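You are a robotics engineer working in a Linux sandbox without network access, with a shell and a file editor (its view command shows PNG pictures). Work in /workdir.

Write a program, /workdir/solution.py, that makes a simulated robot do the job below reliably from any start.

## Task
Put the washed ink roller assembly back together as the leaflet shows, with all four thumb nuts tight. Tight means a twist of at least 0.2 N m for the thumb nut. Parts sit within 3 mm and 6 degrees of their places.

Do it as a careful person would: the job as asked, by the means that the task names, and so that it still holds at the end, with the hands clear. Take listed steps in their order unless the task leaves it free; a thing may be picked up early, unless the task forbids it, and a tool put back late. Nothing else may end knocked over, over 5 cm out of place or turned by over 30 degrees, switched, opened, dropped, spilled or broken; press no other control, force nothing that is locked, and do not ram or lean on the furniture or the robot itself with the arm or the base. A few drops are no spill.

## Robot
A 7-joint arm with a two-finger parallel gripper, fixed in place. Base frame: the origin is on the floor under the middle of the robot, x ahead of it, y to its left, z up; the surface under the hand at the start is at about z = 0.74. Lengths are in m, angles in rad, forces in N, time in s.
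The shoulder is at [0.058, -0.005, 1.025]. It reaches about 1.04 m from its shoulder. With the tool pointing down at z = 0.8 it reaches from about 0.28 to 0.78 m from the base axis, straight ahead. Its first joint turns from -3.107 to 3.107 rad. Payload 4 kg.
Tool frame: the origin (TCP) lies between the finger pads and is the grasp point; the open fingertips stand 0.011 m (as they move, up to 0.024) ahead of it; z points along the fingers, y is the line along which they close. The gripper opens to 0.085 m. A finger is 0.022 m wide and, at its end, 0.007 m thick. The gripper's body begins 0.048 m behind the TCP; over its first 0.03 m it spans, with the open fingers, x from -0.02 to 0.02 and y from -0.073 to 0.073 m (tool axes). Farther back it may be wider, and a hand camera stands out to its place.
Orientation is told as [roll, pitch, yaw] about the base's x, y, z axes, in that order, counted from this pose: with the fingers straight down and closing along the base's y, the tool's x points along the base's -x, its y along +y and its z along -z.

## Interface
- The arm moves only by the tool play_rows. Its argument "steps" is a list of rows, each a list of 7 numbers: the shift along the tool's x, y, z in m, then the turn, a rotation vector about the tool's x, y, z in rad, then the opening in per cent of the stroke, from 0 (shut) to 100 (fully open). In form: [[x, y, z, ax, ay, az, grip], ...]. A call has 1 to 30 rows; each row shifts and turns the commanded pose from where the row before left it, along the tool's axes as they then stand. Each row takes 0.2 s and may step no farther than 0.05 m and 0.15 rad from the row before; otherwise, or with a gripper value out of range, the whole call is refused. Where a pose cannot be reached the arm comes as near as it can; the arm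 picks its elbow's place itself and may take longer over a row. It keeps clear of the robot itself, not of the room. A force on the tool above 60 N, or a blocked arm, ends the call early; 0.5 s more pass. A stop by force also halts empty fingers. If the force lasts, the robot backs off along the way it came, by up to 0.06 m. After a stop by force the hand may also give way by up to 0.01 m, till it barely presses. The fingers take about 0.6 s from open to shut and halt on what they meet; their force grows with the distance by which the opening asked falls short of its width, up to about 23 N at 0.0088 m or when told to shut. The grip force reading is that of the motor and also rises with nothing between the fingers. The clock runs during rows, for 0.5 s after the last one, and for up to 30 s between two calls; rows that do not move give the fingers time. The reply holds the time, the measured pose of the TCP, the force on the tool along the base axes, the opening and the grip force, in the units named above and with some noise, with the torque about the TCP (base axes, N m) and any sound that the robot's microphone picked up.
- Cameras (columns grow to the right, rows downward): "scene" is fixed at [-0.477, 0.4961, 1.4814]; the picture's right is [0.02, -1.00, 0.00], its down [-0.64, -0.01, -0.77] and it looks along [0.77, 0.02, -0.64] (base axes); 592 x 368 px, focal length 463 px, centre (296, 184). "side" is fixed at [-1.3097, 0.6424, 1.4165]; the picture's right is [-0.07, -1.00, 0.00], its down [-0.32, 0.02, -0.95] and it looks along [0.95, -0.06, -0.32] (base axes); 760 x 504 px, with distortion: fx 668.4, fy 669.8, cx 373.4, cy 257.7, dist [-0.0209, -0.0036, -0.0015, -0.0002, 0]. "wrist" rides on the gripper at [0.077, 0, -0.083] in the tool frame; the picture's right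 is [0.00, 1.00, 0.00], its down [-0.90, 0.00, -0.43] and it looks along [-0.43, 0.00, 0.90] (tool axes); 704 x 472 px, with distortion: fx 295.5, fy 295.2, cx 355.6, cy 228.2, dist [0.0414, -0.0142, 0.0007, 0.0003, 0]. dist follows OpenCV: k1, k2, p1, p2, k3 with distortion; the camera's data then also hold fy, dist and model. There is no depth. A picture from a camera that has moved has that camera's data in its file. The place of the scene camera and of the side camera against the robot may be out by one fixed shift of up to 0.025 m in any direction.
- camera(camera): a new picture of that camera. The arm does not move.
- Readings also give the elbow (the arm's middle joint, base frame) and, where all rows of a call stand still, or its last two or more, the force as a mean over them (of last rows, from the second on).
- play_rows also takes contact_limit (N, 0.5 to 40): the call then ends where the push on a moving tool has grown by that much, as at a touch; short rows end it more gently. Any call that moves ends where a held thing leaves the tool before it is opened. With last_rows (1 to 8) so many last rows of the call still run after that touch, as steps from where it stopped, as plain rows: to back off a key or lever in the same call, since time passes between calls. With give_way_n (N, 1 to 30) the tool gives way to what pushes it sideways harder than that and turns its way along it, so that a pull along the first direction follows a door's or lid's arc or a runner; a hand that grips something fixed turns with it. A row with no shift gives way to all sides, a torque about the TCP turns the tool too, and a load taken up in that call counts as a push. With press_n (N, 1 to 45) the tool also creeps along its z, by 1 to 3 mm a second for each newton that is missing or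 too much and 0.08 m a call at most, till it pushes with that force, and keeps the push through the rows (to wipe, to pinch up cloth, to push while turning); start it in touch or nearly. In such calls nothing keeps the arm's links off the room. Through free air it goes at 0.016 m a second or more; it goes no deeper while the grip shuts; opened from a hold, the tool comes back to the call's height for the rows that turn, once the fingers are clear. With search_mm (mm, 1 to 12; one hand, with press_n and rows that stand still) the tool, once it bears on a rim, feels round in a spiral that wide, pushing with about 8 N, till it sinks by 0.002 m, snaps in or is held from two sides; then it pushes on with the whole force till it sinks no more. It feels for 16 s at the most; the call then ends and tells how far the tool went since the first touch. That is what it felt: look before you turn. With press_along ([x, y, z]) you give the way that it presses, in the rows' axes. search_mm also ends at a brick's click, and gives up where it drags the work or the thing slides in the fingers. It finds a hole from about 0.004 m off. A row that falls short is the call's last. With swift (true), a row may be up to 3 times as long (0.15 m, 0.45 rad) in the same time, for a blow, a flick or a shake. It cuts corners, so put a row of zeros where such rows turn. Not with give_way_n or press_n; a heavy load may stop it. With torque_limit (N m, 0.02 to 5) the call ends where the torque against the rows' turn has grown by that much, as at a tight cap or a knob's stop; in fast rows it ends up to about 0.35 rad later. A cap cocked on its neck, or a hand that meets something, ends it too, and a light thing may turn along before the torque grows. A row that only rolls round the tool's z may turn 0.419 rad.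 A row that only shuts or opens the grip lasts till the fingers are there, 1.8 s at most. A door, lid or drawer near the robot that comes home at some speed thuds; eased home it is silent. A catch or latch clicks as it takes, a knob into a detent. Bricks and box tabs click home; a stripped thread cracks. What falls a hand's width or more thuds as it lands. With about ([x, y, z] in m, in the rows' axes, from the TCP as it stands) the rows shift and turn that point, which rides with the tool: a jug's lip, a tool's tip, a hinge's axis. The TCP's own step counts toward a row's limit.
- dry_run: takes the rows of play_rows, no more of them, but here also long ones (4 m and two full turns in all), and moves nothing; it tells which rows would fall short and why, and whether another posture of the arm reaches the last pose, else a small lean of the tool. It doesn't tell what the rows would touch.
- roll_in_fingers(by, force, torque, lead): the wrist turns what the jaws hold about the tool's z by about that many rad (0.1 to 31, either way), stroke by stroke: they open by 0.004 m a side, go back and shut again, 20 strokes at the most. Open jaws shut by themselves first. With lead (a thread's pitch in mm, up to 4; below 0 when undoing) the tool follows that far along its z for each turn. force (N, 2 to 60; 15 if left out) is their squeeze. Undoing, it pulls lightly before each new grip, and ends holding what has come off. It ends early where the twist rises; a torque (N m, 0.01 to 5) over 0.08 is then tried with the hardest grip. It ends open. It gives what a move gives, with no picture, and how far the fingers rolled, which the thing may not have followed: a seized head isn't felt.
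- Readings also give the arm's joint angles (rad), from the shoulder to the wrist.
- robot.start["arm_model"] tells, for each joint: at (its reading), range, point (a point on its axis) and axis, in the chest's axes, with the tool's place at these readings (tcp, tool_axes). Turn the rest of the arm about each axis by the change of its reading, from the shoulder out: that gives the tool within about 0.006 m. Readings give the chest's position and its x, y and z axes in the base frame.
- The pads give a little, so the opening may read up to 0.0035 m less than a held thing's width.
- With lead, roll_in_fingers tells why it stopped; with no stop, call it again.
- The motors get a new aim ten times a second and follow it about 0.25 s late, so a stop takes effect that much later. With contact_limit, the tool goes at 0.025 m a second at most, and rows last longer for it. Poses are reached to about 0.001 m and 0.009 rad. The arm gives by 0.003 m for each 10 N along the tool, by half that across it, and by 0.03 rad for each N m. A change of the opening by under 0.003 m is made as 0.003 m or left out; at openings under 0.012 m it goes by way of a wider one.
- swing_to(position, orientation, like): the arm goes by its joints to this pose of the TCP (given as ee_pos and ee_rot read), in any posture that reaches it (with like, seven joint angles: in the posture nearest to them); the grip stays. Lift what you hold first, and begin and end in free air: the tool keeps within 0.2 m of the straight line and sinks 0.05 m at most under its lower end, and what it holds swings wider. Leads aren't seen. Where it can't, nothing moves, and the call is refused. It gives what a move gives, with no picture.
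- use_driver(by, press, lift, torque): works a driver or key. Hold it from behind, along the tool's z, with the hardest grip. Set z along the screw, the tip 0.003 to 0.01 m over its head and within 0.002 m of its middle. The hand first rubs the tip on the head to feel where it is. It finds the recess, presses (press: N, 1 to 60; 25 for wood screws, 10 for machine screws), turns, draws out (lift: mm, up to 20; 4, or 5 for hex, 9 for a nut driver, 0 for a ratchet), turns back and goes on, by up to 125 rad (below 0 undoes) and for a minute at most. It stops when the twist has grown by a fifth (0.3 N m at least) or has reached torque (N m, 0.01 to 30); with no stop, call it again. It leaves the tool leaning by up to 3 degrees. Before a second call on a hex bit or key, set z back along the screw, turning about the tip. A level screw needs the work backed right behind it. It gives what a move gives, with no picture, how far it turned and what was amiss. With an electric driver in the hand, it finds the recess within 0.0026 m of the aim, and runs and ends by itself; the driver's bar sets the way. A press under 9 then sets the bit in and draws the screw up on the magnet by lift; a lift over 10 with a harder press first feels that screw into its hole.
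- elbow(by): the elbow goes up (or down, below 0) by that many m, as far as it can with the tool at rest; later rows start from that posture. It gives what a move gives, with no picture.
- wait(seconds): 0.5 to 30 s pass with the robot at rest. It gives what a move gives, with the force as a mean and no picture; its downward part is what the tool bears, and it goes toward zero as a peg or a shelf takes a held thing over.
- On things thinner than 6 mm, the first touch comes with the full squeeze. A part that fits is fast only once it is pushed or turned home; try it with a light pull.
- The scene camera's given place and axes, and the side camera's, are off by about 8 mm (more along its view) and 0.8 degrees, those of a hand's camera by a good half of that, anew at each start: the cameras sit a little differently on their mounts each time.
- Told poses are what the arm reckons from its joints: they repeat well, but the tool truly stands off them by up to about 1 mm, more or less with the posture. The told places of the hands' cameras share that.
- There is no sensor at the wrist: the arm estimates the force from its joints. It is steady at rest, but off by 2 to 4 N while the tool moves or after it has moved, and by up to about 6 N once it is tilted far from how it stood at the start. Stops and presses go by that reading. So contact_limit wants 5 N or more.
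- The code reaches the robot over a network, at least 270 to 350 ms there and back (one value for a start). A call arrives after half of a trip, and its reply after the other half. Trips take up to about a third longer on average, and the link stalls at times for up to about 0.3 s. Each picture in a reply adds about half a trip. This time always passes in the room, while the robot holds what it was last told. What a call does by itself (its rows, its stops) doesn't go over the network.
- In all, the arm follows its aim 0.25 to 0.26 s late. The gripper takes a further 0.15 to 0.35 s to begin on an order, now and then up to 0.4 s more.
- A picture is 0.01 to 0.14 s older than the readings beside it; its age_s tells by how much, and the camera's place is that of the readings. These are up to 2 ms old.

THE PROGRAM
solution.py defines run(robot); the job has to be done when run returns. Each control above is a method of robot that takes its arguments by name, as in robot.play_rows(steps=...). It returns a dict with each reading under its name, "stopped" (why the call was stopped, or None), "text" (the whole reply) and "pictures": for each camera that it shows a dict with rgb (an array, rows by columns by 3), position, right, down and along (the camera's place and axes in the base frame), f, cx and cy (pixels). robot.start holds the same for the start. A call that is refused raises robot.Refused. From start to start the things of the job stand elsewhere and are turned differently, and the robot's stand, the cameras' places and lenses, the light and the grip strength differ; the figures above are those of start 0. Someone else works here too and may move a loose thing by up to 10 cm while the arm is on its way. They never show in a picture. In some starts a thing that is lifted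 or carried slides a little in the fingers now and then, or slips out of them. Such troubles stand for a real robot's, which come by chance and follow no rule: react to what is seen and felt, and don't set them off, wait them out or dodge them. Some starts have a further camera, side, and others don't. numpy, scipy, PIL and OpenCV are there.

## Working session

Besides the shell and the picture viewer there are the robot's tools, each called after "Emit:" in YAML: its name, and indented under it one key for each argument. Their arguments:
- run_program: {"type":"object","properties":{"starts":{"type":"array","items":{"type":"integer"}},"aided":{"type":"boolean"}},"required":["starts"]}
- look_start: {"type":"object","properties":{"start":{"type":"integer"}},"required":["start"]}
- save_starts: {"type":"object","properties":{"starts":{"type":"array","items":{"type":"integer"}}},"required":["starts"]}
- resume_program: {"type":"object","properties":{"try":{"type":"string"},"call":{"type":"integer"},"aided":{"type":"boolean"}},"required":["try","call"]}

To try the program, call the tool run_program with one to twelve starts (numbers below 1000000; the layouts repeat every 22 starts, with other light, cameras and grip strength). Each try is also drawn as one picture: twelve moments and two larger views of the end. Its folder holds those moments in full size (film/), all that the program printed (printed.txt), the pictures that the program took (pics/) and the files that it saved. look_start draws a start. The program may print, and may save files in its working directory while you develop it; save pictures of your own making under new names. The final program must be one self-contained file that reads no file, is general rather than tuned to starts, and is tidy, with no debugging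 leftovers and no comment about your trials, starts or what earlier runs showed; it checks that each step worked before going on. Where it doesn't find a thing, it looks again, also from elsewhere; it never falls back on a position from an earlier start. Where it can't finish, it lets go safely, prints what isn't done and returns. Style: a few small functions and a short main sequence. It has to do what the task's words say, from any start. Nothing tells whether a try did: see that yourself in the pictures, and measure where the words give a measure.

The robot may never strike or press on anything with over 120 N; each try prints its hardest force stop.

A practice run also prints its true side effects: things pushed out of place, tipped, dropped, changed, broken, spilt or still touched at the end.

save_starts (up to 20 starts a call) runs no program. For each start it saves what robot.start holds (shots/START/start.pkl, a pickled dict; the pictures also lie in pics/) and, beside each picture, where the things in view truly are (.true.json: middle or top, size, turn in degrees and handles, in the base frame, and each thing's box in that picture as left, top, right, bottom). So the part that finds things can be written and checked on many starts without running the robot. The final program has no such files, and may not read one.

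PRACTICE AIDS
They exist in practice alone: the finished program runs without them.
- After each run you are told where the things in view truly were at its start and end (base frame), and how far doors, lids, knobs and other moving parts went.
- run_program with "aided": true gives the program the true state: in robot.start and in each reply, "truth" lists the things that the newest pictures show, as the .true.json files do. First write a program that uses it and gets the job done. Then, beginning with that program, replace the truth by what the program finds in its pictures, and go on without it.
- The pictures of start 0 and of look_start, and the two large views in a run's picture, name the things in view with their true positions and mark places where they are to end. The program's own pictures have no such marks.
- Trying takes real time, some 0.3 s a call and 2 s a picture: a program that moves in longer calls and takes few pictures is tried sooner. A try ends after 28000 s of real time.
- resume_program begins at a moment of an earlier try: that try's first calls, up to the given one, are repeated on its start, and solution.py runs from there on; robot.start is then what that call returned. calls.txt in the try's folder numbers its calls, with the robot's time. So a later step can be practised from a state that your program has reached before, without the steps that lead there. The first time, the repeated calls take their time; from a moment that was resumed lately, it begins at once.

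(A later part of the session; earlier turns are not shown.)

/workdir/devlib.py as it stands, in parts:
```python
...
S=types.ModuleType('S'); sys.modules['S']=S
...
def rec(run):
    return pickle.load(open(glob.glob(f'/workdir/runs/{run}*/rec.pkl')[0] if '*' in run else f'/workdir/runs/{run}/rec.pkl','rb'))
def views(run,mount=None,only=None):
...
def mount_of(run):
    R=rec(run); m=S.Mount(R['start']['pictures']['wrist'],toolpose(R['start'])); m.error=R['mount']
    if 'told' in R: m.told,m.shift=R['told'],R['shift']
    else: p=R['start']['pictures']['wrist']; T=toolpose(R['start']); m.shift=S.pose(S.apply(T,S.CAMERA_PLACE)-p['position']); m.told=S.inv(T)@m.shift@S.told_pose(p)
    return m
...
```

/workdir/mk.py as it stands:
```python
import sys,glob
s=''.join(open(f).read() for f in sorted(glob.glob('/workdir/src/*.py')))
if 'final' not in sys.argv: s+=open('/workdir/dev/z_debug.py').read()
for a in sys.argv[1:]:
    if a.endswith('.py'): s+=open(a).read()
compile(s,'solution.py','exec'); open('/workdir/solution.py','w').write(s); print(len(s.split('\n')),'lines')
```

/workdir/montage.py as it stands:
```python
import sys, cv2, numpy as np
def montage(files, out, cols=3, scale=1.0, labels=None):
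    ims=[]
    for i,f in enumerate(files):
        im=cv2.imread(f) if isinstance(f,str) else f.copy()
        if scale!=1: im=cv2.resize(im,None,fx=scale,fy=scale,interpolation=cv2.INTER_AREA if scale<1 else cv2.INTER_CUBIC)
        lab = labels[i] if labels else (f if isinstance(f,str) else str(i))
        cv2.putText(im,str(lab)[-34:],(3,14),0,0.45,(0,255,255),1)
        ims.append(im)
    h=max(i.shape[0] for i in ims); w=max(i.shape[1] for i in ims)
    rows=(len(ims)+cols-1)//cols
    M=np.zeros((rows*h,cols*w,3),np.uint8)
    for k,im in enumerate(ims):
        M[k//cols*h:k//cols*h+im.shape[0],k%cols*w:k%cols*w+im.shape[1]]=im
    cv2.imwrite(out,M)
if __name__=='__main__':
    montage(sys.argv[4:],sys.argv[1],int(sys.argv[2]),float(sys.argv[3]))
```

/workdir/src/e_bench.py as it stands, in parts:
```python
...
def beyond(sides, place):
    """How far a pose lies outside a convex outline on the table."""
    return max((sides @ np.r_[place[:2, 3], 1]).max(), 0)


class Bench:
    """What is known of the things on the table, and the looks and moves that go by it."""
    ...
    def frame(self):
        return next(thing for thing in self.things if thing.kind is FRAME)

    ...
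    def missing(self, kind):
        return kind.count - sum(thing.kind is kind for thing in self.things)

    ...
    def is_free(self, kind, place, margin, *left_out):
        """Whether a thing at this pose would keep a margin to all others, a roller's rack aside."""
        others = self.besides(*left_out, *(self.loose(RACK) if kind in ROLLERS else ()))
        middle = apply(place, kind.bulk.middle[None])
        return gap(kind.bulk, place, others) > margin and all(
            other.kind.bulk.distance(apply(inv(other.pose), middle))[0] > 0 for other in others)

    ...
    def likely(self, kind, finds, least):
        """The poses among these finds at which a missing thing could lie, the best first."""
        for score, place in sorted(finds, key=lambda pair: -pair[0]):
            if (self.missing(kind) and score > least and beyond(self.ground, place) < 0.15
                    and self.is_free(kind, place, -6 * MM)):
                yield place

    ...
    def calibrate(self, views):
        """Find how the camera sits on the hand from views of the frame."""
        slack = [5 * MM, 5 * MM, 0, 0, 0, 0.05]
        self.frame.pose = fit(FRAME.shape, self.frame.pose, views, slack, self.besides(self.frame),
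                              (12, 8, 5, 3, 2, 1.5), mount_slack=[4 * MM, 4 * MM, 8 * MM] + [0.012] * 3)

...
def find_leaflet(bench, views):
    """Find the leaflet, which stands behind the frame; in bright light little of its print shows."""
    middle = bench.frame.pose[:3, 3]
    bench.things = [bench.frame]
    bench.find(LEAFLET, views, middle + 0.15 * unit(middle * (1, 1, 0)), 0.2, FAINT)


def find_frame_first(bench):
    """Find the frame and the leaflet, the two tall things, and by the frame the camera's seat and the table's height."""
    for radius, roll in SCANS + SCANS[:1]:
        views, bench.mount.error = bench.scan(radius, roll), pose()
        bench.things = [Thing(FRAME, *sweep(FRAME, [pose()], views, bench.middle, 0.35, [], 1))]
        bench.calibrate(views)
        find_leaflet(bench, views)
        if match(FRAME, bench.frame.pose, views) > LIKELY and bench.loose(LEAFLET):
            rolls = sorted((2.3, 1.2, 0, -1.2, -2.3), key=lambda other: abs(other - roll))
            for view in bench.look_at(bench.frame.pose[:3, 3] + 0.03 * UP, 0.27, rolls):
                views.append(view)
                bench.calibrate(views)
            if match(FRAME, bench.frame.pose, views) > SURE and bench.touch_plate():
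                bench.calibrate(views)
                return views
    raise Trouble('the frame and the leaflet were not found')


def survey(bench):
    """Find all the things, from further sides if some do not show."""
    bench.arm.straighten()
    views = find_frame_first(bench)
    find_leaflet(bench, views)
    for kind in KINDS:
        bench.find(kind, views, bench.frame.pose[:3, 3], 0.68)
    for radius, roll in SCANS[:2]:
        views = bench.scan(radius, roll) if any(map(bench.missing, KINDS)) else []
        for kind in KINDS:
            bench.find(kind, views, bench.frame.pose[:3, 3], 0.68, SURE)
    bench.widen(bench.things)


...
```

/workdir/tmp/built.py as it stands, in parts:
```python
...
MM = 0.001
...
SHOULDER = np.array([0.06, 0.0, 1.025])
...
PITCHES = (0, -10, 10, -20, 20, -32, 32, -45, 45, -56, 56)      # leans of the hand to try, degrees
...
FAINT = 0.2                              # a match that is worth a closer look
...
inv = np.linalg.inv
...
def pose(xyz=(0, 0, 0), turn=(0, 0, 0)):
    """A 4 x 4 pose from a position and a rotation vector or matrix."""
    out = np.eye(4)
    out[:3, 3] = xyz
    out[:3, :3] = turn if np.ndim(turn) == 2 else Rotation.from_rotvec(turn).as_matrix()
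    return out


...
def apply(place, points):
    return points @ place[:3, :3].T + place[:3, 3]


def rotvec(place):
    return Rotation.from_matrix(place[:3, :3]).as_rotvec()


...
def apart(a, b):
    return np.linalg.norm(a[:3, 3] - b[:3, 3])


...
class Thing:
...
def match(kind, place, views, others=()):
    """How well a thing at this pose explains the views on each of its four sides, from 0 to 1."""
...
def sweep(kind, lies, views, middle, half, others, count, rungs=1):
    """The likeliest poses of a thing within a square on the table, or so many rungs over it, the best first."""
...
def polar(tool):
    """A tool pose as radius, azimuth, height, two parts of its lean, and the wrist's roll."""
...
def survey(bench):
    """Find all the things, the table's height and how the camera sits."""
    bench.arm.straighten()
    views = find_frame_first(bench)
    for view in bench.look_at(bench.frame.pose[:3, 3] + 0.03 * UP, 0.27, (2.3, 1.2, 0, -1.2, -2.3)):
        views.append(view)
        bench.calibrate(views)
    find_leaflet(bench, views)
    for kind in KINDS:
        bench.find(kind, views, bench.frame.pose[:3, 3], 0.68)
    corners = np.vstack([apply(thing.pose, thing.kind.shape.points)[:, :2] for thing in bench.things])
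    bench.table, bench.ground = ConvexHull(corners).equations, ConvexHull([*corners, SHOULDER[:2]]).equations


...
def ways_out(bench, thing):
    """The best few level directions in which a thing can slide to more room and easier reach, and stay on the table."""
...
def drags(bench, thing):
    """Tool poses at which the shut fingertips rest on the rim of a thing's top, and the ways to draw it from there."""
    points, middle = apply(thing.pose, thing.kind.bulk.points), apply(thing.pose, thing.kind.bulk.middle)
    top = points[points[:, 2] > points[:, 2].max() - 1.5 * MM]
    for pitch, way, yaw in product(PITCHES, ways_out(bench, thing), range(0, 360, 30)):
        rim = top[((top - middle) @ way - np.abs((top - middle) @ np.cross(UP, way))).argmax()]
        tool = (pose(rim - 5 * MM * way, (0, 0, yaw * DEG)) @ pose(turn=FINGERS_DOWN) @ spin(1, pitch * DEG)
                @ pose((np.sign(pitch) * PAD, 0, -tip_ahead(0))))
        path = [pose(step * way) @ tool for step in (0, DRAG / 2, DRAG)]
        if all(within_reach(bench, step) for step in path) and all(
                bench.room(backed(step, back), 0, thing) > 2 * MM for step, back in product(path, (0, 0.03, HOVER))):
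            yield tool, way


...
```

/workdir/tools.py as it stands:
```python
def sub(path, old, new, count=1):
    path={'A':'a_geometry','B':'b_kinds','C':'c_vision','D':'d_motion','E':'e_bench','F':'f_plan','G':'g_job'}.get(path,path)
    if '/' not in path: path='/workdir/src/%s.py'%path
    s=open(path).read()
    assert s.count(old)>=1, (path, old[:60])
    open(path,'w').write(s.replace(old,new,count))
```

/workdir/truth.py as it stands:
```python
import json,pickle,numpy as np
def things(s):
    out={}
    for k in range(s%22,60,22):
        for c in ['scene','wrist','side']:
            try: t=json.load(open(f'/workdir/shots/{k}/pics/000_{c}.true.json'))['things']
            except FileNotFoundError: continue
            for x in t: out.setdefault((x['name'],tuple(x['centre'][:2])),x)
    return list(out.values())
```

```bash
cd /workdir; python - <<'E'
from tools import sub
sub('E','''    bench.widen(bench.things)
''','''    corners = np.vstack([apply(thing.pose, thing.kind.shape.points)[:, :2] for thing in bench.things])
    bench.table, bench.ground = ConvexHull(corners).equations, ConvexHull([*corners, SHOULDER[:2]]).equations
''')
sub('E','''        """The poses among these finds at which a missing thing could lie, the best first."""
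        for score, place in sorted(finds, key=lambda pair: -pair[0]):
            if (self.missing(kind) and score > least and beyond(self.ground, place) < 0.15
                    and self.is_free(kind, place, -6 * MM)):''','''        """The poses among these finds at which a missing thing could lie; off the known table they must match well."""
        for score, place in sorted(finds, key=lambda pair: -pair[0]):
            if (self.missing(kind) and score > max(least, FAINT + 1.5 * beyond(self.ground, place))
                    and self.is_free(kind, place, -6 * MM)):''')
sub('E','''"""Find the frame and the leaflet, the two tall things, and by the frame the camera's seat and the table's height."""''','''"""Find the two tall things, frame and leaflet, and by the frame the camera's seat and the table's height."""''')
sub('F','''    for pitch, way, yaw in product(PITCHES, ways_out(bench, thing), range(0, 360, 30)):''','''    for pitch, way, yaw in product(PITCHES, ways_out(bench, thing), range(0, 360, 10)):''')
E
cat > t44.py <<'E'
# replay the survey's calibration with the first scan and the close views, before the touch
from devlib import *
for run in sys.argv[1:]:
    R=rec(run); true=R['mount']; m=mount_of(run)
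    first=[e for e in R['events'] if e[0]=='step'][0][1]
    ns=[n for n,(name,kw,r) in enumerate(R['calls'],1) if name=='camera' and n<=first]
    V=views(run,m,set(ns)); b=S.Bench.__new__(S.Bench); b.level=S.TABLE_Z; b.ground=np.zeros((1,3)); b.mount=m
    fr=[p for n,p,s in [e for e in R['events'] if e[0]=='step'][0][3] if n=='roller frame'][0]
    close=[V[n] for n in ns[-5:]]
    scans=[[V[n] for n in ns[i:i+6]] for i in range(0,len(ns)-5,7)]
    for vs in scans:
        if len(vs)<6: continue
        m.error=np.eye(4); roll=S.polar(vs[0].tool)[5]; vs=list(vs)
        b.things=[S.Thing(S.FRAME,*S.sweep(S.FRAME,[S.pose()],vs,fr[:3,3]*(1,1,0)+(0.03,0.02,.74),.35,[],1))]
        b.calibrate(vs); m0=S.match(S.FRAME,b.frame.pose,vs); S.find_leaflet(b,vs); lf=len(b.things)
        for v in sorted(close,key=lambda v:abs(S.polar(v.tool)[5]-roll)): vs.append(v); b.calibrate(vs)
        d=S.inv(true)@m.error
        print(run,'roll %.1f'%roll,'m0 %.2f leaflet %d  m %.2f'%(m0,lf-1,S.match(S.FRAME,b.frame.pose,vs)),'err',(d[:3,3]*1000).round(1),np.degrees(S.rotvec(d)).round(2),'frame %.1f'%(S.apart(fr,b.frame.pose)*1000),flush=True)
E
(python t44.py 027_start214 027_start215 027_start229 027_start117 027_start212 027_start217 027_start221 > tmp/o1.txt 2>&1 &  python t44.py 027_start225 027_start228 027_start231 027_start233 024_start112 024_start113 024_start114 024_start115 024_start116 024_start118 024_start119 024_start120 024_start121 > tmp/o2.txt 2>&1; wait); cat tmp/o1.txt tmp/o2.txt
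```

```text
027_start214 roll 1.6 m0 0.63 leaflet 1  m 0.62 err [ 0.3  0.5 -0.1] [ 0.08 -0.07  0.  ] frame 0.3
027_start214 roll -1.6 m0 0.64 leaflet 1  m 0.63 err [ 0.1  0.2 -0.2] [ 0.01 -0.03  0.06] frame 0.3
027_start214 roll 0.0 m0 0.62 leaflet 1  m 0.62 err [-0.   0.1 -0.3] [-0.  0.  0.] frame 0.3
027_start215 roll 1.6 m0 0.66 leaflet 1  m 0.65 err [-0.5 -0.5 -0.2] [-0.13  0.1   0.  ] frame 0.5
027_start215 roll -1.6 m0 0.63 leaflet 1  m 0.65 err [ 0.2 -0.5 -0.1] [-0.14 -0.03 -0.02] frame 0.4
027_start215 roll -0.0 m0 0.51 leaflet 1  m 0.66 err [-0.   0.2 -0.4] [-0.  0. -0.] frame 0.4
027_start229 roll 1.6 m0 0.56 leaflet 1  m 0.57 err [ 0.5 -0.2 -0.1] [-0.07 -0.11 -0.03] frame 0.3
027_start229 roll -1.6 m0 0.58 leaflet 1  m 0.57 err [ 0.2  0.5 -0.3] [ 0.1  -0.06 -0.06] frame 0.3
027_start229 roll 0.0 m0 0.61 leaflet 1  m 0.59 err [ 0.   0.1 -0.2] [-0.  0.  0.] frame 0.3
027_start117 roll 1.6 m0 0.65 leaflet 1  m 0.66 err [-0.   0.1 -0.3] [0. 0. 0.] frame 0.4
027_start212 roll 1.6 m0 0.60 leaflet 1  m 0.60 err [ 0.  -0.1  0.2] [-0. -0.  0.] frame 0.4
027_start217 roll 1.6 m0 0.56 leaflet 1  m 0.55 err [-0.  -0.1  0.1] [-0.  0.  0.] frame 0.2
027_start221 roll 1.6 m0 0.60 leaflet 1  m 0.61 err [-0.  0. -0.] [-0.  0.  0.] frame 0.1
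027_start225 roll 1.6 m0 0.63 leaflet 1  m 0.64 err [ 0.   0.1 -0.3] [-0. -0. -0.] frame 0.3
027_start228 roll 1.6 m0 0.53 leaflet 1  m 0.53 err [ 0.   0.2 -0.4] [ 0. -0.  0.] frame 0.4
027_start231 roll 1.6 m0 0.60 leaflet 1  m 0.59 err [ 0.1  0.2 -0.5] [-0.   -0.01 -0.  ] frame 0.6
027_start233 roll 1.6 m0 0.58 leaflet 1  m 0.59 err [-0.   0.3 -0.7] [0. 0. 0.] frame 0.7
024_start112 roll 1.6 m0 0.62 leaflet 1  m 0.60 err [-0.  -0.2  0.4] [0. 0. 0.] frame 0.5
024_start113 roll 1.6 m0 0.60 leaflet 1  m 0.59 err [-0.   0.3 -0.7] [-0.  0.  0.] frame 0.7
024_start114 roll 1.6 m0 0.56 leaflet 1  m 0.58 err [-0.  0. -0.] [-0.  0. -0.] frame 0.0
024_start115 roll 1.6 m0 0.55 leaflet 1  m 0.55 err [-0.  -0.1  0.2] [-0.  0.  0.] frame 0.3
024_start116 roll 1.6 m0 0.54 leaflet 1  m 0.54 err [-0.   0.3 -0.7] [-0.  0.  0.] frame 0.7
024_start118 roll 1.6 m0 0.57 leaflet 1  m 0.54 err [-0.   0.1 -0.2] [-0.  0. -0.] frame 0.2
024_start119 roll 1.6 m0 0.56 leaflet 1  m 0.58 err [-0.   0.1 -0.2] [-0.  0.  0.] frame 0.2
024_start120 roll 1.6 m0 0.55 leaflet 1  m 0.55 err [-0.   0.4 -0.8] [-0. -0. -0.] frame 0.9
024_start121 roll 1.6 m0 0.61 leaflet 1  m 0.61 err [ 0.   0.2 -0.5] [-0.   -0.01 -0.  ] frame 0.5
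```

```bash
cd /workdir; python mk.py; cp -r src src_v9
```

```text
1759 lines
```

Emit:
run_program:
  starts: [232,215,203,207,220,223,236,230,234,217,205,238]

```text
start 232: the program ran to its end; ended at 2003 s after 751 calls; force stops 0; side effects: none; picture: runs/028_start232/film.png
truly, at the start (base frame, m): roller frame middle [0.397, 0.475, 0.789], turned -43.0 degrees; drip pan middle [0.245, 0.428, 0.748], turned -59.0 degrees; bronze bearing middle [0.351, 0.315, 0.758], turned 72.0 degrees; bronze bearing middle [0.016, 0.748, 0.758], turned 7.0 degrees; nylon bearing middle [0.334, 0.71, 0.758], turned 102.0 degrees; nylon bearing middle [0.014, 0.684, 0.758], turned -166.0 degrees; bronze bearing middle [0.171, 0.477, 0.758], turned -65.0 degrees; bronze bearing middle [0.075, 0.655, 0.758], turned -164.0 degrees; rubber roller middle [0.546, 0.301, 0.769], turned -47.0 degrees; copper roller middle [0.601, 0.352, 0.769], turned -47.0 degrees; rubber roller middle [0.491, 0.25, 0.769], turned -47.0 degrees; keeper bar middle [0.198, 0.608, 0.745], turned 45.0 degrees; keeper bar middle [0.268, 0.649, 0.745], turned 81.0 degrees; thumb nut middle [0.155, 0.542, 0.747], turned -141.0 degrees; thumb nut middle [0.053, 0.566, 0.747], turned 69.0 degrees; thumb nut middle [0.452, 0.157, 0.747], turned 67.0 degrees
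truly, at the end (base frame, m): roller frame middle [0.397, 0.475, 0.789], turned -43.0 degrees; drip pan middle [0.397, 0.476, 0.762], turned -44.0 degrees; bronze bearing middle [0.324, 0.502, 0.799], turned 138.0 degrees; bronze bearing middle [0.431, 0.405, 0.799], turned -43.0 degrees; nylon bearing middle [0.344, 0.524, 0.799], turned 138.0 degrees; nylon bearing middle [0.45, 0.427, 0.799], turned 138.0 degrees; bronze bearing middle [0.47, 0.448, 0.799], turned 137.0 degrees; bronze bearing middle [0.364, 0.546, 0.799], turned 138.0 degrees; rubber roller middle [0.377, 0.454, 0.792], turned 137.0 degrees; copper roller middle [0.397, 0.476, 0.81], turned 138.0 degrees; rubber roller middle [0.417, 0.497, 0.792], turned 137.0 degrees; keeper bar middle [0.451, 0.427, 0.822], turned -43.0 degrees; keeper bar middle [0.345, 0.524, 0.822], turned 137.0 degrees; thumb nut middle [0.306, 0.483, 0.834], turned -172.0 degrees; thumb nut middle [0.488, 0.468, 0.834], turned 7.0 degrees; thumb nut middle [0.382, 0.565, 0.834], turned 64.0 degrees
the drip pan could not be gripped; trying again
the bronze bearing slipped out of the fingers; trying again
the bronze bearing slipped out of the fingers; trying again
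things 19 clock 2002 cpu 214 rss 437

start 215: the program ran to its end; ended at 1623 s after 621 calls; force stops 0; side effects: none; picture: runs/028_start215/film.png
truly, at the start (base frame, m): roller frame middle [0.414, 0.389, 0.789], turned -31.0 degrees; drip pan middle [0.364, 0.203, 0.748], turned 125.0 degrees; bronze bearing middle [0.307, 0.306, 0.758], turned 27.0 degrees; bronze bearing middle [0.212, 0.512, 0.758], turned 116.0 degrees; nylon bearing middle [0.188, 0.6, 0.758], turned -40.0 degrees; nylon bearing middle [0.28, 0.596, 0.758], turned -40.0 degrees; bronze bearing middle [0.267, 0.455, 0.758], turned -109.0 degrees; bronze bearing middle [0.104, 0.448, 0.758], turned -134.0 degrees; rubber roller middle [0.594, 0.17, 0.769], turned -57.0 degrees; copper roller middle [0.657, 0.21, 0.769], turned -57.0 degrees; rubber roller middle [0.531, 0.13, 0.769], turned -57.0 degrees; keeper bar middle [0.317, 0.552, 0.745], turned 153.0 degrees; keeper bar middle [0.284, 0.726, 0.745], turned -146.0 degrees; thumb nut middle [0.109, 0.527, 0.747], turned -99.0 degrees; thumb nut middle [0.122, 0.784, 0.747], turned -138.0 degrees; thumb nut middle [0.661, -0.028, 0.747], turned -147.0 degrees
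truly, at the end (base frame, m): roller frame middle [0.414, 0.389, 0.789], turned -31.0 degrees; drip pan middle [0.414, 0.39, 0.762], turned 148.0 degrees; bronze bearing middle [0.337, 0.401, 0.799], turned -31.0 degrees; bronze bearing middle [0.462, 0.328, 0.799], turned 149.0 degrees; nylon bearing middle [0.476, 0.352, 0.799], turned -30.0 degrees; nylon bearing middle [0.352, 0.426, 0.799], turned -31.0 degrees; bronze bearing middle [0.367, 0.45, 0.799], turned -30.0 degrees; bronze bearing middle [0.491, 0.378, 0.799], turned 150.0 degrees; rubber roller middle [0.399, 0.365, 0.792], turned -31.0 degrees; copper roller middle [0.414, 0.39, 0.81], turned -31.0 degrees; rubber roller middle [0.428, 0.415, 0.792], turned -30.0 degrees; keeper bar middle [0.353, 0.427, 0.822], turned 149.0 degrees; keeper bar middle [0.477, 0.353, 0.822], turned 149.0 degrees; thumb nut middle [0.324, 0.378, 0.834], turned -131.0 degrees; thumb nut middle [0.505, 0.401, 0.834], turned 154.0 degrees; thumb nut middle [0.448, 0.304, 0.834], turned -133.0 degrees
the rubber roller slipped out of the fingers; trying again
things 19 clock 1623 cpu 66 rss 439

start 203: the program ran to its end; ended at 1653 s after 644 calls; force stops 0; side effects: none; picture: runs/028_start203/film.png
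truly, at the start (base frame, m): roller frame middle [0.373, 0.384, 0.789], turned -48.0 degrees; drip pan middle [0.212, 0.328, 0.748], turned 117.0 degrees; bronze bearing middle [0.157, 0.555, 0.758], turned 69.0 degrees; bronze bearing middle [0.198, 0.467, 0.758], turned -111.0 degrees; nylon bearing middle [0.055, 0.567, 0.758], turned 122.0 degrees; nylon bearing middle [0.114, 0.482, 0.758], turned -45.0 degrees; bronze bearing middle [0.311, 0.53, 0.758], turned -23.0 degrees; bronze bearing middle [0.216, 0.547, 0.758], turned -139.0 degrees; rubber roller middle [0.488, 0.182, 0.769], turned -51.0 degrees; copper roller middle [0.547, 0.229, 0.769], turned -51.0 degrees; rubber roller middle [0.43, 0.135, 0.769], turned -51.0 degrees; keeper bar middle [0.188, 0.73, 0.745], turned -39.0 degrees; keeper bar middle [0.321, 0.745, 0.745], turned 172.0 degrees; thumb nut middle [0.089, 0.52, 0.747], turned 162.0 degrees; thumb nut middle [0.151, 0.808, 0.747], turned -92.0 degrees; thumb nut middle [0.582, 0.328, 0.747], turned -155.0 degrees
truly, at the end (base frame, m): roller frame middle [0.373, 0.384, 0.789], turned -48.0 degrees; drip pan middle [0.373, 0.385, 0.762], turned 133.0 degrees; bronze bearing middle [0.303, 0.418, 0.799], turned -48.0 degrees; bronze bearing middle [0.399, 0.311, 0.799], turned 132.0 degrees; nylon bearing middle [0.325, 0.438, 0.799], turned 132.0 degrees; nylon bearing middle [0.421, 0.331, 0.799], turned -48.0 degrees; bronze bearing middle [0.443, 0.35, 0.799], turned -48.0 degrees; bronze bearing middle [0.347, 0.457, 0.799], turned 132.0 degrees; rubber roller middle [0.395, 0.404, 0.792], turned 132.0 degrees; copper roller middle [0.373, 0.384, 0.81], turned 132.0 degrees; rubber roller middle [0.351, 0.365, 0.792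], turned 132.0 degrees; keeper bar middle [0.422, 0.331, 0.822], turned -48.0 degrees; keeper bar middle [0.326, 0.438, 0.822], turned 132.0 degrees; thumb nut middle [0.379, 0.293, 0.834], turned 95.0 degrees; thumb nut middle [0.283, 0.401, 0.834], turned -148.0 degrees; thumb nut middle [0.462, 0.368, 0.834], turned -163.0 degrees
things 19 clock 1653 cpu 71 rss 440

start 207: the program ran to its end; ended at 1655 s after 639 calls; force stops 0; side effects: none; picture: runs/028_start207/film.png
truly, at the start (base frame, m): roller frame middle [0.558, 0.121, 0.789], turned -83.0 degrees; drip pan middle [0.369, 0.054, 0.748], turned 67.0 degrees; bronze bearing middle [0.491, 0.364, 0.758], turned 0.0 degrees; bronze bearing middle [0.462, 0.558, 0.758], turned 77.0 degrees; nylon bearing middle [0.422, 0.304, 0.758], turned -23.0 degrees; nylon bearing middle [0.428, 0.361, 0.758], turned -176.0 degrees; bronze bearing middle [0.557, 0.555, 0.758], turned -48.0 degrees; bronze bearing middle [0.353, 0.392, 0.758], turned -95.0 degrees; rubber roller middle [0.51, -0.121, 0.769], turned -85.0 degrees; copper roller middle [0.585, -0.115, 0.769], turned -85.0 degrees; rubber roller middle [0.436, -0.127, 0.769], turned -85.0 degrees; keeper bar middle [0.618, 0.365, 0.745], turned 6.0 degrees; keeper bar middle [0.608, 0.469, 0.745], turned -94.0 degrees; thumb nut middle [0.434, 0.2, 0.747], turned 129.0 degrees; thumb nut middle [0.37, 0.301, 0.747], turned 170.0 degrees; thumb nut middle [0.703, -0.273, 0.747], turned -55.0 degrees
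truly, at the end (base frame, m): roller frame middle [0.557, 0.121, 0.789], turned -83.0 degrees; drip pan middle [0.557, 0.12, 0.762], turned 97.0 degrees; bronze bearing middle [0.595, 0.054, 0.799], turned -83.0 degrees; bronze bearing middle [0.52, 0.189, 0.799], turned 97.0 degrees; nylon bearing middle [0.566, 0.05, 0.799], turned -83.0 degrees; nylon bearing middle [0.548, 0.193, 0.799], turned 97.0 degrees; bronze bearing middle [0.578, 0.196, 0.799], turned -83.0 degrees; bronze bearing middle [0.537, 0.046, 0.799], turned -83.0 degrees; rubber roller middle [0.587, 0.125, 0.792], turned 97.0 degrees; copper roller middle [0.557, 0.122, 0.81], turned 97.0 degrees; rubber roller middle [0.528, 0.118, 0.792], turned 97.0 degrees; keeper bar middle [0.565, 0.05, 0.822], turned -82.0 degrees; keeper bar middle [0.55, 0.193, 0.822], turned -83.0 degrees; thumb nut middle [0.622, 0.057, 0.834], turned 59.0 degrees; thumb nut middle [0.51, 0.043, 0.834], turned 96.0 degrees; thumb nut middle [0.493, 0.186, 0.834], turned -37.0 degrees
the bronze bearing slipped out of the fingers; trying again
things 19 clock 1655 cpu 74 rss 447

start 220: the program ran to its end; ended at 1638 s after 638 calls; force stops 0; side effects: none; picture: runs/028_start220/film.png
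truly, at the start (base frame, m): roller frame middle [0.38, 0.453, 0.789], turned -33.0 degrees; drip pan middle [0.258, 0.356, 0.748], turned -57.0 degrees; bronze bearing middle [0.351, 0.262, 0.758], turned 16.0 degrees; bronze bearing middle [0.073, 0.602, 0.758], turned 10.0 degrees; nylon bearing middle [0.262, 0.623, 0.758], turned 57.0 degrees; nylon bearing middle [0.309, 0.596, 0.758], turned -155.0 degrees; bronze bearing middle [0.057, 0.76, 0.758], turned -19.0 degrees; bronze bearing middle [0.11, 0.491, 0.758], turned 49.0 degrees; rubber roller middle [0.547, 0.302, 0.769], turned -48.0 degrees; copper roller middle [0.603, 0.353, 0.769], turned -48.0 degrees; rubber roller middle [0.491, 0.252, 0.769], turned -48.0 degrees; keeper bar middle [0.218, 0.828, 0.745], turned -175.0 degrees; keeper bar middle [0.184, 0.601, 0.745], turned 66.0 degrees; thumb nut middle [0.059, 0.544, 0.747], turned -116.0 degrees; thumb nut middle [-0.011, 0.629, 0.747], turned -30.0 degrees; thumb nut middle [0.708, 0.252, 0.747], turned 72.0 degrees
truly, at the end (base frame, m): roller frame middle [0.38, 0.453, 0.789], turned -33.0 degrees; drip pan middle [0.381, 0.454, 0.762], turned 147.0 degrees; bronze bearing middle [0.304, 0.468, 0.799], turned -33.0 degrees; bronze bearing middle [0.424, 0.39, 0.799], turned -33.0 degrees; nylon bearing middle [0.44, 0.414, 0.799], turned -33.0 degrees; nylon bearing middle [0.32, 0.493, 0.799], turned 147.0 degrees; bronze bearing middle [0.456, 0.438, 0.799], turned -33.0 degrees; bronze bearing middle [0.335, 0.517, 0.799], turned -33.0 degrees; rubber roller middle [0.364, 0.429, 0.792], turned -33.0 degrees; copper roller middle [0.379, 0.454, 0.81], turned -33.0 degrees; rubber roller middle [0.396, 0.477, 0.792], turned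 -33.0 degrees; keeper bar middle [0.44, 0.414, 0.822], turned 147.0 degrees; keeper bar middle [0.32, 0.492, 0.822], turned -33.0 degrees; thumb nut middle [0.289, 0.446, 0.834], turned 179.0 degrees; thumb nut middle [0.409, 0.367, 0.834], turned -123.0 degrees; thumb nut middle [0.35, 0.54, 0.834], turned 75.0 degrees
things 19 clock 1638 cpu 69 rss 437

start 223: the program ran to its end; ended at 1586 s after 621 calls; force stops 0; side effects: none; picture: runs/028_start223/film.png
truly, at the start (base frame, m): roller frame middle [0.582, 0.198, 0.789], turned 150.0 degrees; drip pan middle [0.512, 0.03, 0.748], turned -29.0 degrees; bronze bearing middle [0.22, 0.478, 0.758], turned -162.0 degrees; bronze bearing middle [0.308, 0.287, 0.758], turned -171.0 degrees; nylon bearing middle [0.418, 0.079, 0.758], turned 8.0 degrees; nylon bearing middle [0.444, 0.317, 0.758], turned -3.0 degrees; bronze bearing middle [0.383, 0.431, 0.758], turned 112.0 degrees; bronze bearing middle [0.346, 0.512, 0.758], turned -145.0 degrees; rubber roller middle [0.763, -0.02, 0.769], turned -39.0 degrees; copper roller middle [0.811, 0.038, 0.769], turned -39.0 degrees; rubber roller middle [0.716, -0.079, 0.769], turned -39.0 degrees; keeper bar middle [0.219, 0.341, 0.745], turned -86.0 degrees; keeper bar middle [0.47, 0.558, 0.745], turned -176.0 degrees; thumb nut middle [0.347, 0.393, 0.747], turned -9.0 degrees; thumb nut middle [0.399, 0.187, 0.747], turned 8.0 degrees; thumb nut middle [0.634, -0.109, 0.747], turned 164.0 degrees
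truly, at the end (base frame, m): roller frame middle [0.583, 0.198, 0.789], turned 150.0 degrees; drip pan middle [0.583, 0.199, 0.762], turned -30.0 degrees; bronze bearing middle [0.659, 0.187, 0.799], turned 150.0 degrees; bronze bearing middle [0.506, 0.209, 0.799], turned 150.0 degrees; nylon bearing middle [0.645, 0.162, 0.799], turned -30.0 degrees; nylon bearing middle [0.52, 0.234, 0.799], turned -30.0 degrees; bronze bearing middle [0.535, 0.26, 0.799], turned 150.0 degrees; bronze bearing middle [0.631, 0.137, 0.799], turned 150.0 degrees; rubber roller middle [0.568, 0.173, 0.792], turned -30.0 degrees; copper roller middle [0.583, 0.198, 0.81], turned -30.0 degrees; rubber roller middle [0.597, 0.223, 0.792], turned -31.0 degrees; keeper bar middle [0.646, 0.163, 0.822], turned -30.0 degrees; keeper bar middle [0.521, 0.235, 0.822], turned 151.0 degrees; thumb nut middle [0.548, 0.283, 0.834], turned -74.0 degrees; thumb nut middle [0.492, 0.186, 0.834], turned -47.0 degrees; thumb nut middle [0.617, 0.114, 0.834], turned 137.0 degrees
the rubber roller slipped out of the fingers; trying again
things 19 clock 1586 cpu 69 rss 444

start 236: the program ran to its end; ended at 1719 s after 657 calls; force stops 0; side effects: none; picture: runs/028_start236/film.png
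truly, at the start (base frame, m): roller frame middle [0.419, 0.42, 0.789], turned -45.0 degrees; drip pan middle [0.311, 0.274, 0.748], turned 104.0 degrees; bronze bearing middle [0.151, 0.452, 0.758], turned -22.0 degrees; bronze bearing middle [0.27, 0.527, 0.758], turned -158.0 degrees; nylon bearing middle [0.032, 0.761, 0.758], turned 33.0 degrees; nylon bearing middle [0.038, 0.626, 0.758], turned 90.0 degrees; bronze bearing middle [0.058, 0.556, 0.758], turned -96.0 degrees; bronze bearing middle [0.193, 0.64, 0.758], turned 166.0 degrees; rubber roller middle [0.52, 0.186, 0.769], turned -57.0 degrees; copper roller middle [0.583, 0.227, 0.769], turned -57.0 degrees; rubber roller middle [0.457, 0.146, 0.769], turned -57.0 degrees; keeper bar middle [0.235, 0.561, 0.745], turned -47.0 degrees; keeper bar middle [0.179, 0.396, 0.745], turned 123.0 degrees; thumb nut middle [0.251, 0.76, 0.747], turned 77.0 degrees; thumb nut middle [0.314, 0.718, 0.747], turned -105.0 degrees; thumb nut middle [0.44, 0.043, 0.747], turned 90.0 degrees
truly, at the end (base frame, m): roller frame middle [0.419, 0.42, 0.789], turned -45.0 degrees; drip pan middle [0.419, 0.421, 0.762], turned 136.0 degrees; bronze bearing middle [0.389, 0.492, 0.799], turned -45.0 degrees; bronze bearing middle [0.49, 0.39, 0.799], turned 135.0 degrees; nylon bearing middle [0.369, 0.472, 0.799], turned -45.0 degrees; nylon bearing middle [0.47, 0.369, 0.799], turned -45.0 degrees; bronze bearing middle [0.347, 0.451, 0.799], turned 134.0 degrees; bronze bearing middle [0.449, 0.349, 0.799], turned 135.0 degrees; rubber roller middle [0.439, 0.441, 0.792], turned 135.0 degrees; copper roller middle [0.419, 0.421, 0.81], turned 135.0 degrees; rubber roller middle [0.398, 0.401, 0.792], turned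 135.0 degrees; keeper bar middle [0.47, 0.369, 0.822], turned -46.0 degrees; keeper bar middle [0.369, 0.473, 0.822], turned 135.0 degrees; thumb nut middle [0.408, 0.511, 0.834], turned 18.0 degrees; thumb nut middle [0.509, 0.408, 0.834], turned 23.0 degrees; thumb nut middle [0.43, 0.33, 0.834], turned 84.0 degrees
the bronze bearing is not where it was; trying again
things 19 clock 1719 cpu 72 rss 444

start 230: the program ran to its end; ended at 1606 s after 607 calls; force stops 0; side effects: none; picture: runs/028_start230/film.png
truly, at the start (base frame, m): roller frame middle [0.547, 0.063, 0.789], turned 174.0 degrees; drip pan middle [0.382, 0.117, 0.748], turned 104.0 degrees; bronze bearing middle [0.601, 0.295, 0.758], turned -88.0 degrees; bronze bearing middle [0.649, 0.351, 0.758], turned 53.0 degrees; nylon bearing middle [0.526, 0.236, 0.758], turned -40.0 degrees; nylon bearing middle [0.431, 0.299, 0.758], turned 5.0 degrees; bronze bearing middle [0.582, 0.381, 0.758], turned -51.0 degrees; bronze bearing middle [0.413, 0.371, 0.758], turned -111.0 degrees; rubber roller middle [0.529, -0.138, 0.769], turned -83.0 degrees; copper roller middle [0.604, -0.129, 0.769], turned -83.0 degrees; rubber roller middle [0.455, -0.146, 0.769], turned -83.0 degrees; keeper bar middle [0.763, 0.393, 0.745], turned 90.0 degrees; keeper bar middle [0.413, 0.504, 0.745], turned 110.0 degrees; thumb nut middle [0.374, 0.299, 0.747], turned -79.0 degrees; thumb nut middle [0.48, 0.361, 0.747], turned 34.0 degrees; thumb nut middle [0.368, -0.167, 0.747], turned -89.0 degrees
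truly, at the end (base frame, m): roller frame middle [0.547, 0.063, 0.789], turned 174.0 degrees; drip pan middle [0.547, 0.063, 0.762], turned -8.0 degrees; bronze bearing middle [0.473, 0.042, 0.799], turned -7.0 degrees; bronze bearing middle [0.478, 0.1, 0.799], turned 174.0 degrees; nylon bearing middle [0.475, 0.071, 0.799], turned -6.0 degrees; nylon bearing middle [0.618, 0.054, 0.799], turned -6.0 degrees; bronze bearing middle [0.615, 0.026, 0.799], turned -6.0 degrees; bronze bearing middle [0.622, 0.084, 0.799], turned -6.0 degrees; rubber roller middle [0.544, 0.034, 0.792], turned -7.0 degrees; copper roller middle [0.547, 0.062, 0.81], turned -7.0 degrees; rubber roller middle [0.549, 0.092, 0.792], turned -6.0 degrees; keeper bar middle [0.476, 0.071, 0.822], turned 174.0 degrees; keeper bar middle [0.619, 0.055, 0.822], turned 173.0 degrees; thumb nut middle [0.482, 0.126, 0.834], turned -118.0 degrees; thumb nut middle [0.612, -0.001, 0.834], turned -36.0 degrees; thumb nut middle [0.469, 0.015, 0.834], turned -100.0 degrees
things 19 clock 1606 cpu 63 rss 439

start 234: the program ran to its end; ended at 1543 s after 610 calls; force stops 0; side effects: none; picture: runs/028_start234/film.png
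truly, at the start (base frame, m): roller frame middle [0.589, 0.232, 0.789], turned -46.0 degrees; drip pan middle [0.504, 0.082, 0.748], turned 71.0 degrees; bronze bearing middle [0.437, 0.322, 0.758], turned 40.0 degrees; bronze bearing middle [0.42, 0.169, 0.758], turned 157.0 degrees; nylon bearing middle [0.394, 0.304, 0.758], turned 48.0 degrees; nylon bearing middle [0.295, 0.303, 0.758], turned 157.0 degrees; bronze bearing middle [0.501, 0.377, 0.758], turned 114.0 degrees; bronze bearing middle [0.443, 0.426, 0.758], turned 144.0 degrees; rubber roller middle [0.716, 0.031, 0.769], turned -41.0 degrees; copper roller middle [0.766, 0.088, 0.769], turned -41.0 degrees; rubber roller middle [0.667, -0.025, 0.769], turned -41.0 degrees; keeper bar middle [0.223, 0.611, 0.745], turned 5.0 degrees; keeper bar middle [0.512, 0.591, 0.745], turned 142.0 degrees; thumb nut middle [0.306, 0.426, 0.747], turned -150.0 degrees; thumb nut middle [0.358, 0.475, 0.747], turned 169.0 degrees; thumb nut middle [0.83, -0.104, 0.747], turned 160.0 degrees
truly, at the end (base frame, m): roller frame middle [0.589, 0.232, 0.789], turned -46.0 degrees; drip pan middle [0.589, 0.233, 0.762], turned -46.0 degrees; bronze bearing middle [0.56, 0.304, 0.799], turned -46.0 degrees; bronze bearing middle [0.618, 0.16, 0.799], turned 134.0 degrees; nylon bearing middle [0.539, 0.284, 0.799], turned 135.0 degrees; nylon bearing middle [0.639, 0.18, 0.799], turned 134.0 degrees; bronze bearing middle [0.518, 0.264, 0.799], turned 134.0 degrees; bronze bearing middle [0.66, 0.2, 0.799], turned 134.0 degrees; rubber roller middle [0.569, 0.212, 0.792], turned -46.0 degrees; copper roller middle [0.589, 0.232, 0.81], turned -46.0 degrees; rubber roller middle [0.61, 0.253, 0.792], turned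 -46.0 degrees; keeper bar middle [0.639, 0.18, 0.822], turned -46.0 degrees; keeper bar middle [0.54, 0.284, 0.822], turned 134.0 degrees; thumb nut middle [0.599, 0.141, 0.834], turned 140.0 degrees; thumb nut middle [0.579, 0.322, 0.834], turned 124.0 degrees; thumb nut middle [0.679, 0.219, 0.834], turned 137.0 degrees
things 19 clock 1543 cpu 60 rss 447

start 217: the program ran to its end; ended at 1754 s after 663 calls; force stops 0; side effects: none; picture: runs/028_start217/film.png
truly, at the start (base frame, m): roller frame middle [0.391, 0.459, 0.789], turned 64.0 degrees; drip pan middle [0.147, 0.445, 0.748], turned 116.0 degrees; bronze bearing middle [0.188, 0.6, 0.758], turned -119.0 degrees; bronze bearing middle [0.128, 0.746, 0.758], turned 108.0 degrees; nylon bearing middle [0.193, 0.533, 0.758], turned 10.0 degrees; nylon bearing middle [0.019, 0.644, 0.758], turned -92.0 degrees; bronze bearing middle [0.123, 0.659, 0.758], turned -65.0 degrees; bronze bearing middle [0.234, 0.617, 0.758], turned 106.0 degrees; rubber roller middle [0.499, 0.265, 0.769], turned -40.0 degrees; copper roller middle [0.548, 0.322, 0.769], turned -40.0 degrees; rubber roller middle [0.451, 0.207, 0.769], turned -40.0 degrees; keeper bar middle [-0.066, 0.735, 0.745], turned -3.0 degrees; keeper bar middle [0.269, 0.695, 0.745], turned 18.0 degrees; thumb nut middle [0.32, 0.786, 0.747], turned -135.0 degrees; thumb nut middle [0.314, 0.591, 0.747], turned 169.0 degrees; thumb nut middle [0.755, 0.16, 0.747], turned 155.0 degrees
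truly, at the end (base frame, m): roller frame middle [0.391, 0.459, 0.789], turned 64.0 degrees; drip pan middle [0.391, 0.46, 0.762], turned 63.0 degrees; bronze bearing middle [0.333, 0.407, 0.799], turned 64.0 degrees; bronze bearing middle [0.396, 0.536, 0.799], turned 64.0 degrees; nylon bearing middle [0.359, 0.394, 0.799], turned -116.0 degrees; nylon bearing middle [0.423, 0.523, 0.799], turned 64.0 degrees; bronze bearing middle [0.449, 0.511, 0.799], turned -117.0 degrees; bronze bearing middle [0.385, 0.382, 0.799], turned 63.0 degrees; rubber roller middle [0.417, 0.446, 0.792], turned 63.0 degrees; copper roller middle [0.391, 0.459, 0.81], turned 64.0 degrees; rubber roller middle [0.365, 0.472, 0.792], turned 64.0 degrees; keeper bar middle [0.423, 0.524, 0.822], turned -117.0 degrees; keeper bar middle [0.36, 0.394, 0.822], turned -116.0 degrees; thumb nut middle [0.373, 0.548, 0.834], turned 135.0 degrees; thumb nut middle [0.409, 0.37, 0.834], turned 64.0 degrees; thumb nut middle [0.473, 0.499, 0.834], turned 161.0 degrees
the bronze bearing slipped out of the fingers; trying again
things 19 clock 1754 cpu 78 rss 428

start 205: the program ran to its end; ended at 1660 s after 638 calls; force stops 0; side effects: none; picture: runs/028_start205/film.png
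truly, at the start (base frame, m): roller frame middle [0.449, 0.452, 0.789], turned -44.0 degrees; drip pan middle [0.377, 0.299, 0.748], turned -163.0 degrees; bronze bearing middle [0.156, 0.581, 0.758], turned -72.0 degrees; bronze bearing middle [0.265, 0.447, 0.758], turned -90.0 degrees; nylon bearing middle [0.442, 0.611, 0.758], turned -111.0 degrees; nylon bearing middle [0.213, 0.618, 0.758], turned 61.0 degrees; bronze bearing middle [0.262, 0.568, 0.758], turned -28.0 degrees; bronze bearing middle [0.233, 0.484, 0.758], turned 111.0 degrees; rubber roller middle [0.561, 0.223, 0.769], turned -24.0 degrees; copper roller middle [0.592, 0.292, 0.769], turned -24.0 degrees; rubber roller middle [0.531, 0.155, 0.769], turned -24.0 degrees; keeper bar middle [0.044, 0.732, 0.745], turned -134.0 degrees; keeper bar middle [0.259, 0.775, 0.745], turned 122.0 degrees; thumb nut middle [0.328, 0.59, 0.747], turned 114.0 degrees; thumb nut middle [0.141, 0.518, 0.747], turned -20.0 degrees; thumb nut middle [0.647, 0.049, 0.747], turned 78.0 degrees
truly, at the end (base frame, m): roller frame middle [0.449, 0.452, 0.789], turned -45.0 degrees; drip pan middle [0.449, 0.453, 0.762], turned -45.0 degrees; bronze bearing middle [0.521, 0.422, 0.799], turned -45.0 degrees; bronze bearing middle [0.378, 0.482, 0.799], turned -45.0 degrees; nylon bearing middle [0.398, 0.502, 0.799], turned -45.0 degrees; nylon bearing middle [0.5, 0.401, 0.799], turned -44.0 degrees; bronze bearing middle [0.48, 0.38, 0.799], turned -45.0 degrees; bronze bearing middle [0.418, 0.523, 0.799], turned 135.0 degrees; rubber roller middle [0.43, 0.431, 0.792], turned 135.0 degrees; copper roller middle [0.45, 0.452, 0.81], turned 135.0 degrees; rubber roller middle [0.47, 0.472, 0.792],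 turned 136.0 degrees; keeper bar middle [0.501, 0.401, 0.822], turned 135.0 degrees; keeper bar middle [0.399, 0.502, 0.822], turned 135.0 degrees; thumb nut middle [0.358, 0.462, 0.834], turned 46.0 degrees; thumb nut middle [0.437, 0.542, 0.834], turned -88.0 degrees; thumb nut middle [0.461, 0.361, 0.834], turned 74.0 degrees
the thumb nut cannot go into its seat as it is held; trying again
things 19 clock 1660 cpu 65 rss 444

start 238: the program ran to its end; ended at 1636 s after 656 calls; force stops 0; side effects: none; picture: runs/028_start238/film.png
truly, at the start (base frame, m): roller frame middle [0.468, 0.355, 0.789], turned -45.0 degrees; drip pan middle [0.405, 0.19, 0.748], turned -82.0 degrees; bronze bearing middle [0.209, 0.399, 0.758], turned 1.0 degrees; bronze bearing middle [0.305, 0.458, 0.758], turned 127.0 degrees; nylon bearing middle [0.275, 0.622, 0.758], turned -135.0 degrees; nylon bearing middle [0.547, 0.44, 0.758], turned 148.0 degrees; bronze bearing middle [0.257, 0.512, 0.758], turned 86.0 degrees; bronze bearing middle [0.412, 0.512, 0.758], turned 69.0 degrees; rubber roller middle [0.62, 0.154, 0.769], turned -52.0 degrees; copper roller middle [0.679, 0.2, 0.769], turned -52.0 degrees; rubber roller middle [0.561, 0.108, 0.769], turned -52.0 degrees; keeper bar middle [0.401, 0.726, 0.745], turned 103.0 degrees; keeper bar middle [0.07, 0.643, 0.745], turned 144.0 degrees; thumb nut middle [0.185, 0.528, 0.747], turned 92.0 degrees; thumb nut middle [0.098, 0.584, 0.747], turned -127.0 degrees; thumb nut middle [0.52, 0.038, 0.747], turned -7.0 degrees
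truly, at the end (base frame, m): roller frame middle [0.468, 0.355, 0.789], turned -45.0 degrees; drip pan middle [0.468, 0.354, 0.762], turned 135.0 degrees; bronze bearing middle [0.397, 0.385, 0.799], turned -45.0 degrees; bronze bearing middle [0.499, 0.284, 0.799], turned 135.0 degrees; nylon bearing middle [0.418, 0.406, 0.799], turned 135.0 degrees; nylon bearing middle [0.519, 0.304, 0.799], turned 135.0 degrees; bronze bearing middle [0.438, 0.427, 0.799], turned 135.0 degrees; bronze bearing middle [0.54, 0.324, 0.799], turned 135.0 degrees; rubber roller middle [0.489, 0.375, 0.792], turned -45.0 degrees; copper roller middle [0.469, 0.355, 0.81], turned -45.0 degrees; rubber roller middle [0.447, 0.335, 0.792], turned -45.0 degrees; keeper bar middle [0.518, 0.304, 0.822], turned 135.0 degrees; keeper bar middle [0.418, 0.406, 0.822], turned 135.0 degrees; thumb nut middle [0.457, 0.446, 0.834], turned 41.0 degrees; thumb nut middle [0.378, 0.366, 0.834], turned 153.0 degrees; thumb nut middle [0.479, 0.265, 0.834], turned -6.0 degrees
the bronze bearing slipped out of the fingers; trying again
the bronze bearing slipped out of the fingers; trying again
things 19 clock 1636 cpu 82 rss 420
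```

```bash
cd /workdir; awk '/^[0-9]/{n=$1} /Trouble in|# closer|# finds|== set_down|== dragged|== find_near/{print n": "$0}' runs/028_start232/trace.txt | cut -c1-200 | head -50; grep -E "# cal|# find " runs/028_start232/trace.txt | cut -c1-150 | head -30
```

```text
31:    # !! Trouble in pick the drip pan could not be gripped
32:    # == find_near drip pan 
40:    # finds drip pan 8 [(0.56, [0.25, 0.376, 0.749], 0), (0.51, [0.25, 0.376, 0.749], 180)] cpu 3
49:    # closer drip pan (0.2501 0.3757 0.7393 y120.5) tilt 0  cpu 8
81:    # !! Trouble in insert the bronze bearing slipped out of the fingers
81:    # == find_near bronze bearing 
89:    # finds bronze bearing 6 [(0.28, [0.337, 0.541, 0.759], 0), (0.26, [0.344, 0.54, 0.754], 90)] cpu 3
89:    # finds bronze bearing 1 [(0.52, [0.331, 0.541, 0.772], 0), (0.36, [0.325, 0.503, 0.8], 1)] cpu 2
89:    # finds bronze bearing 6 [(0.52, [0.331, 0.541, 0.772], 0), (0.46, [0.331, 0.541, 0.772], 179)] cpu 7
89:    # finds bronze bearing 64 [(0.52, [0.331, 0.541, 0.772], 0), (0.46, [0.331, 0.541, 0.772], 179)] cpu 50
98:    # closer bronze bearing (0.3307 0.5407 0.7536 y134.9) tilt 0  cpu 37
127:    # == dragged bronze bearing
128:    # == find_near bronze bearing 
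136:    # finds bronze bearing 6 [(0.55, [0.298, 0.553, 0.75], 90), (0.48, [0.298, 0.553, 0.75], 90)] cpu 3
145:    # closer bronze bearing (0.3163 0.5503 0.7495 y-65.9) tilt 90  cpu 7
151:    # == set_down 
154:    # !! Trouble in set_down the bronze bearing slipped out of the fingers
155:    # == find_near bronze bearing 
163:    # finds bronze bearing 6 [(0.61, [0.246, 0.414, 0.75], 90), (0.6, [0.246, 0.414, 0.75], 90)] cpu 4
172:    # closer bronze bearing (0.2300 0.4222 0.7492 y-37.0) tilt 90  cpu 7
177:    # == set_down 
184:    # == find_near bronze bearing 
192:    # finds bronze bearing 6 [(0.58, [0.212, 0.433, 0.759], 0), (0.49, [0.212, 0.433, 0.759], 180)] cpu 4
201:    # closer bronze bearing (0.2126 0.4335 0.7397 y-29.2) tilt 0  cpu 6
   # cal (0.4020 0.4719 0.7400 y-43.2) d(2.8 -4.3 10.0)mm (-0.0 -0.3 0.8)deg [ 76.8  -0.3 -83.9] [0.5 1.3] match 0.60
   # find leaflet [('(0.5124 0.5995 0.7400 y44.4)', 'tilt 0', 0.52)] cpu 1.5
   # cal (0.3982 0.4751 0.7400 y-42.7) d(3.0 -8.2 7.7)mm (0.0 -0.2 0.4)deg [ 76.8  -0.4 -83.8] [0.6 1.3] match 0.56
   # cal (0.3973 0.4754 0.7400 y-42.6) d(1.7 -8.8 7.2)mm (0.1 -0.0 0.3)deg [ 76.8  -0.2 -83.8] [0.7 1.4] match 0.58
   # cal (0.3971 0.4759 0.7400 y-42.5) d(1.8 -9.0 7.1)mm (0.1 -0.0 0.3)deg [ 76.9   0.1 -83.8] [0.7 1.6] match 0.54
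   # cal (0.3972 0.4759 0.7400 y-42.5) d(1.8 -9.2 7.1)mm (0.0 -0.0 0.3)deg [ 76.8  -0.  -83.8] [0.7 1.5] match 0.53
   # cal (0.3972 0.4759 0.7400 y-42.5) d(1.8 -9.4 7.2)mm (0.0 -0.0 0.3)deg [ 76.8  -0.1 -83.8] [0.7 1.4] match 0.61
   # cal (0.3971 0.4759 0.7406 y-42.5) d(1.8 -9.1 6.7)mm (0.0 -0.0 0.3)deg [ 76.8  -0.1 -83.8] [0.7 1.4] match 0.61
   # find leaflet [('(0.5046 0.6040 0.7406 y44.3)', 'tilt 0', 0.49)] cpu 2.1
   # find rack [('(0.5468 0.3020 0.7406 y133.2)', 'tilt 0', 0.54)] cpu 4.6
   # find rubber roller [('(0.5461 0.3017 0.7696 y133.2)', 'tilt 0', 0.62), ('(0.4916 0.2502 0.7696 y133.2)', 'tilt 0', 0.59)] cpu 2.7
   # find copper roller [('(0.6008 0.3528 0.7696 y133.3)', 'tilt 0', 0.59)] cpu 2.4
   # find drip pan [('(0.2446 0.4286 0.7406 y121.5)', 'tilt 0', 0.53)] cpu 5.0
   # find keeper bar [('(0.1982 0.6084 0.7406 y135.3)', 'tilt 0', 0.7), ('(0.2675 0.6498 0.7406 y-8.6)', 'tilt 0', 0.69)] cpu 4.4
   # find bronze bearing [('(0.0159 0.7483 0.7406 y7.9)', 'tilt 0', 0.55), ('(0.1715 0.4773 0.7406 y115.3)', 'tilt 0', 0.53), ('(0.3515 0.3150 0.7406 
   # find nylon bearing [('(0.3336 0.7106 0.7406 y101.7)', 'tilt 0', 0.52), ('(0.0141 0.6840 0.7406 y13.6)', 'tilt 0', 0.47)] cpu 6.4
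   # find thumb nut [('(0.7352 0.4221 0.7406 y-39.2)', 'tilt 0', 0.63), ('(0.1542 0.5422 0.7406 y-39.9)', 'tilt 0', 0.63), ('(0.4528 0.1574 0.7406 y-3
```

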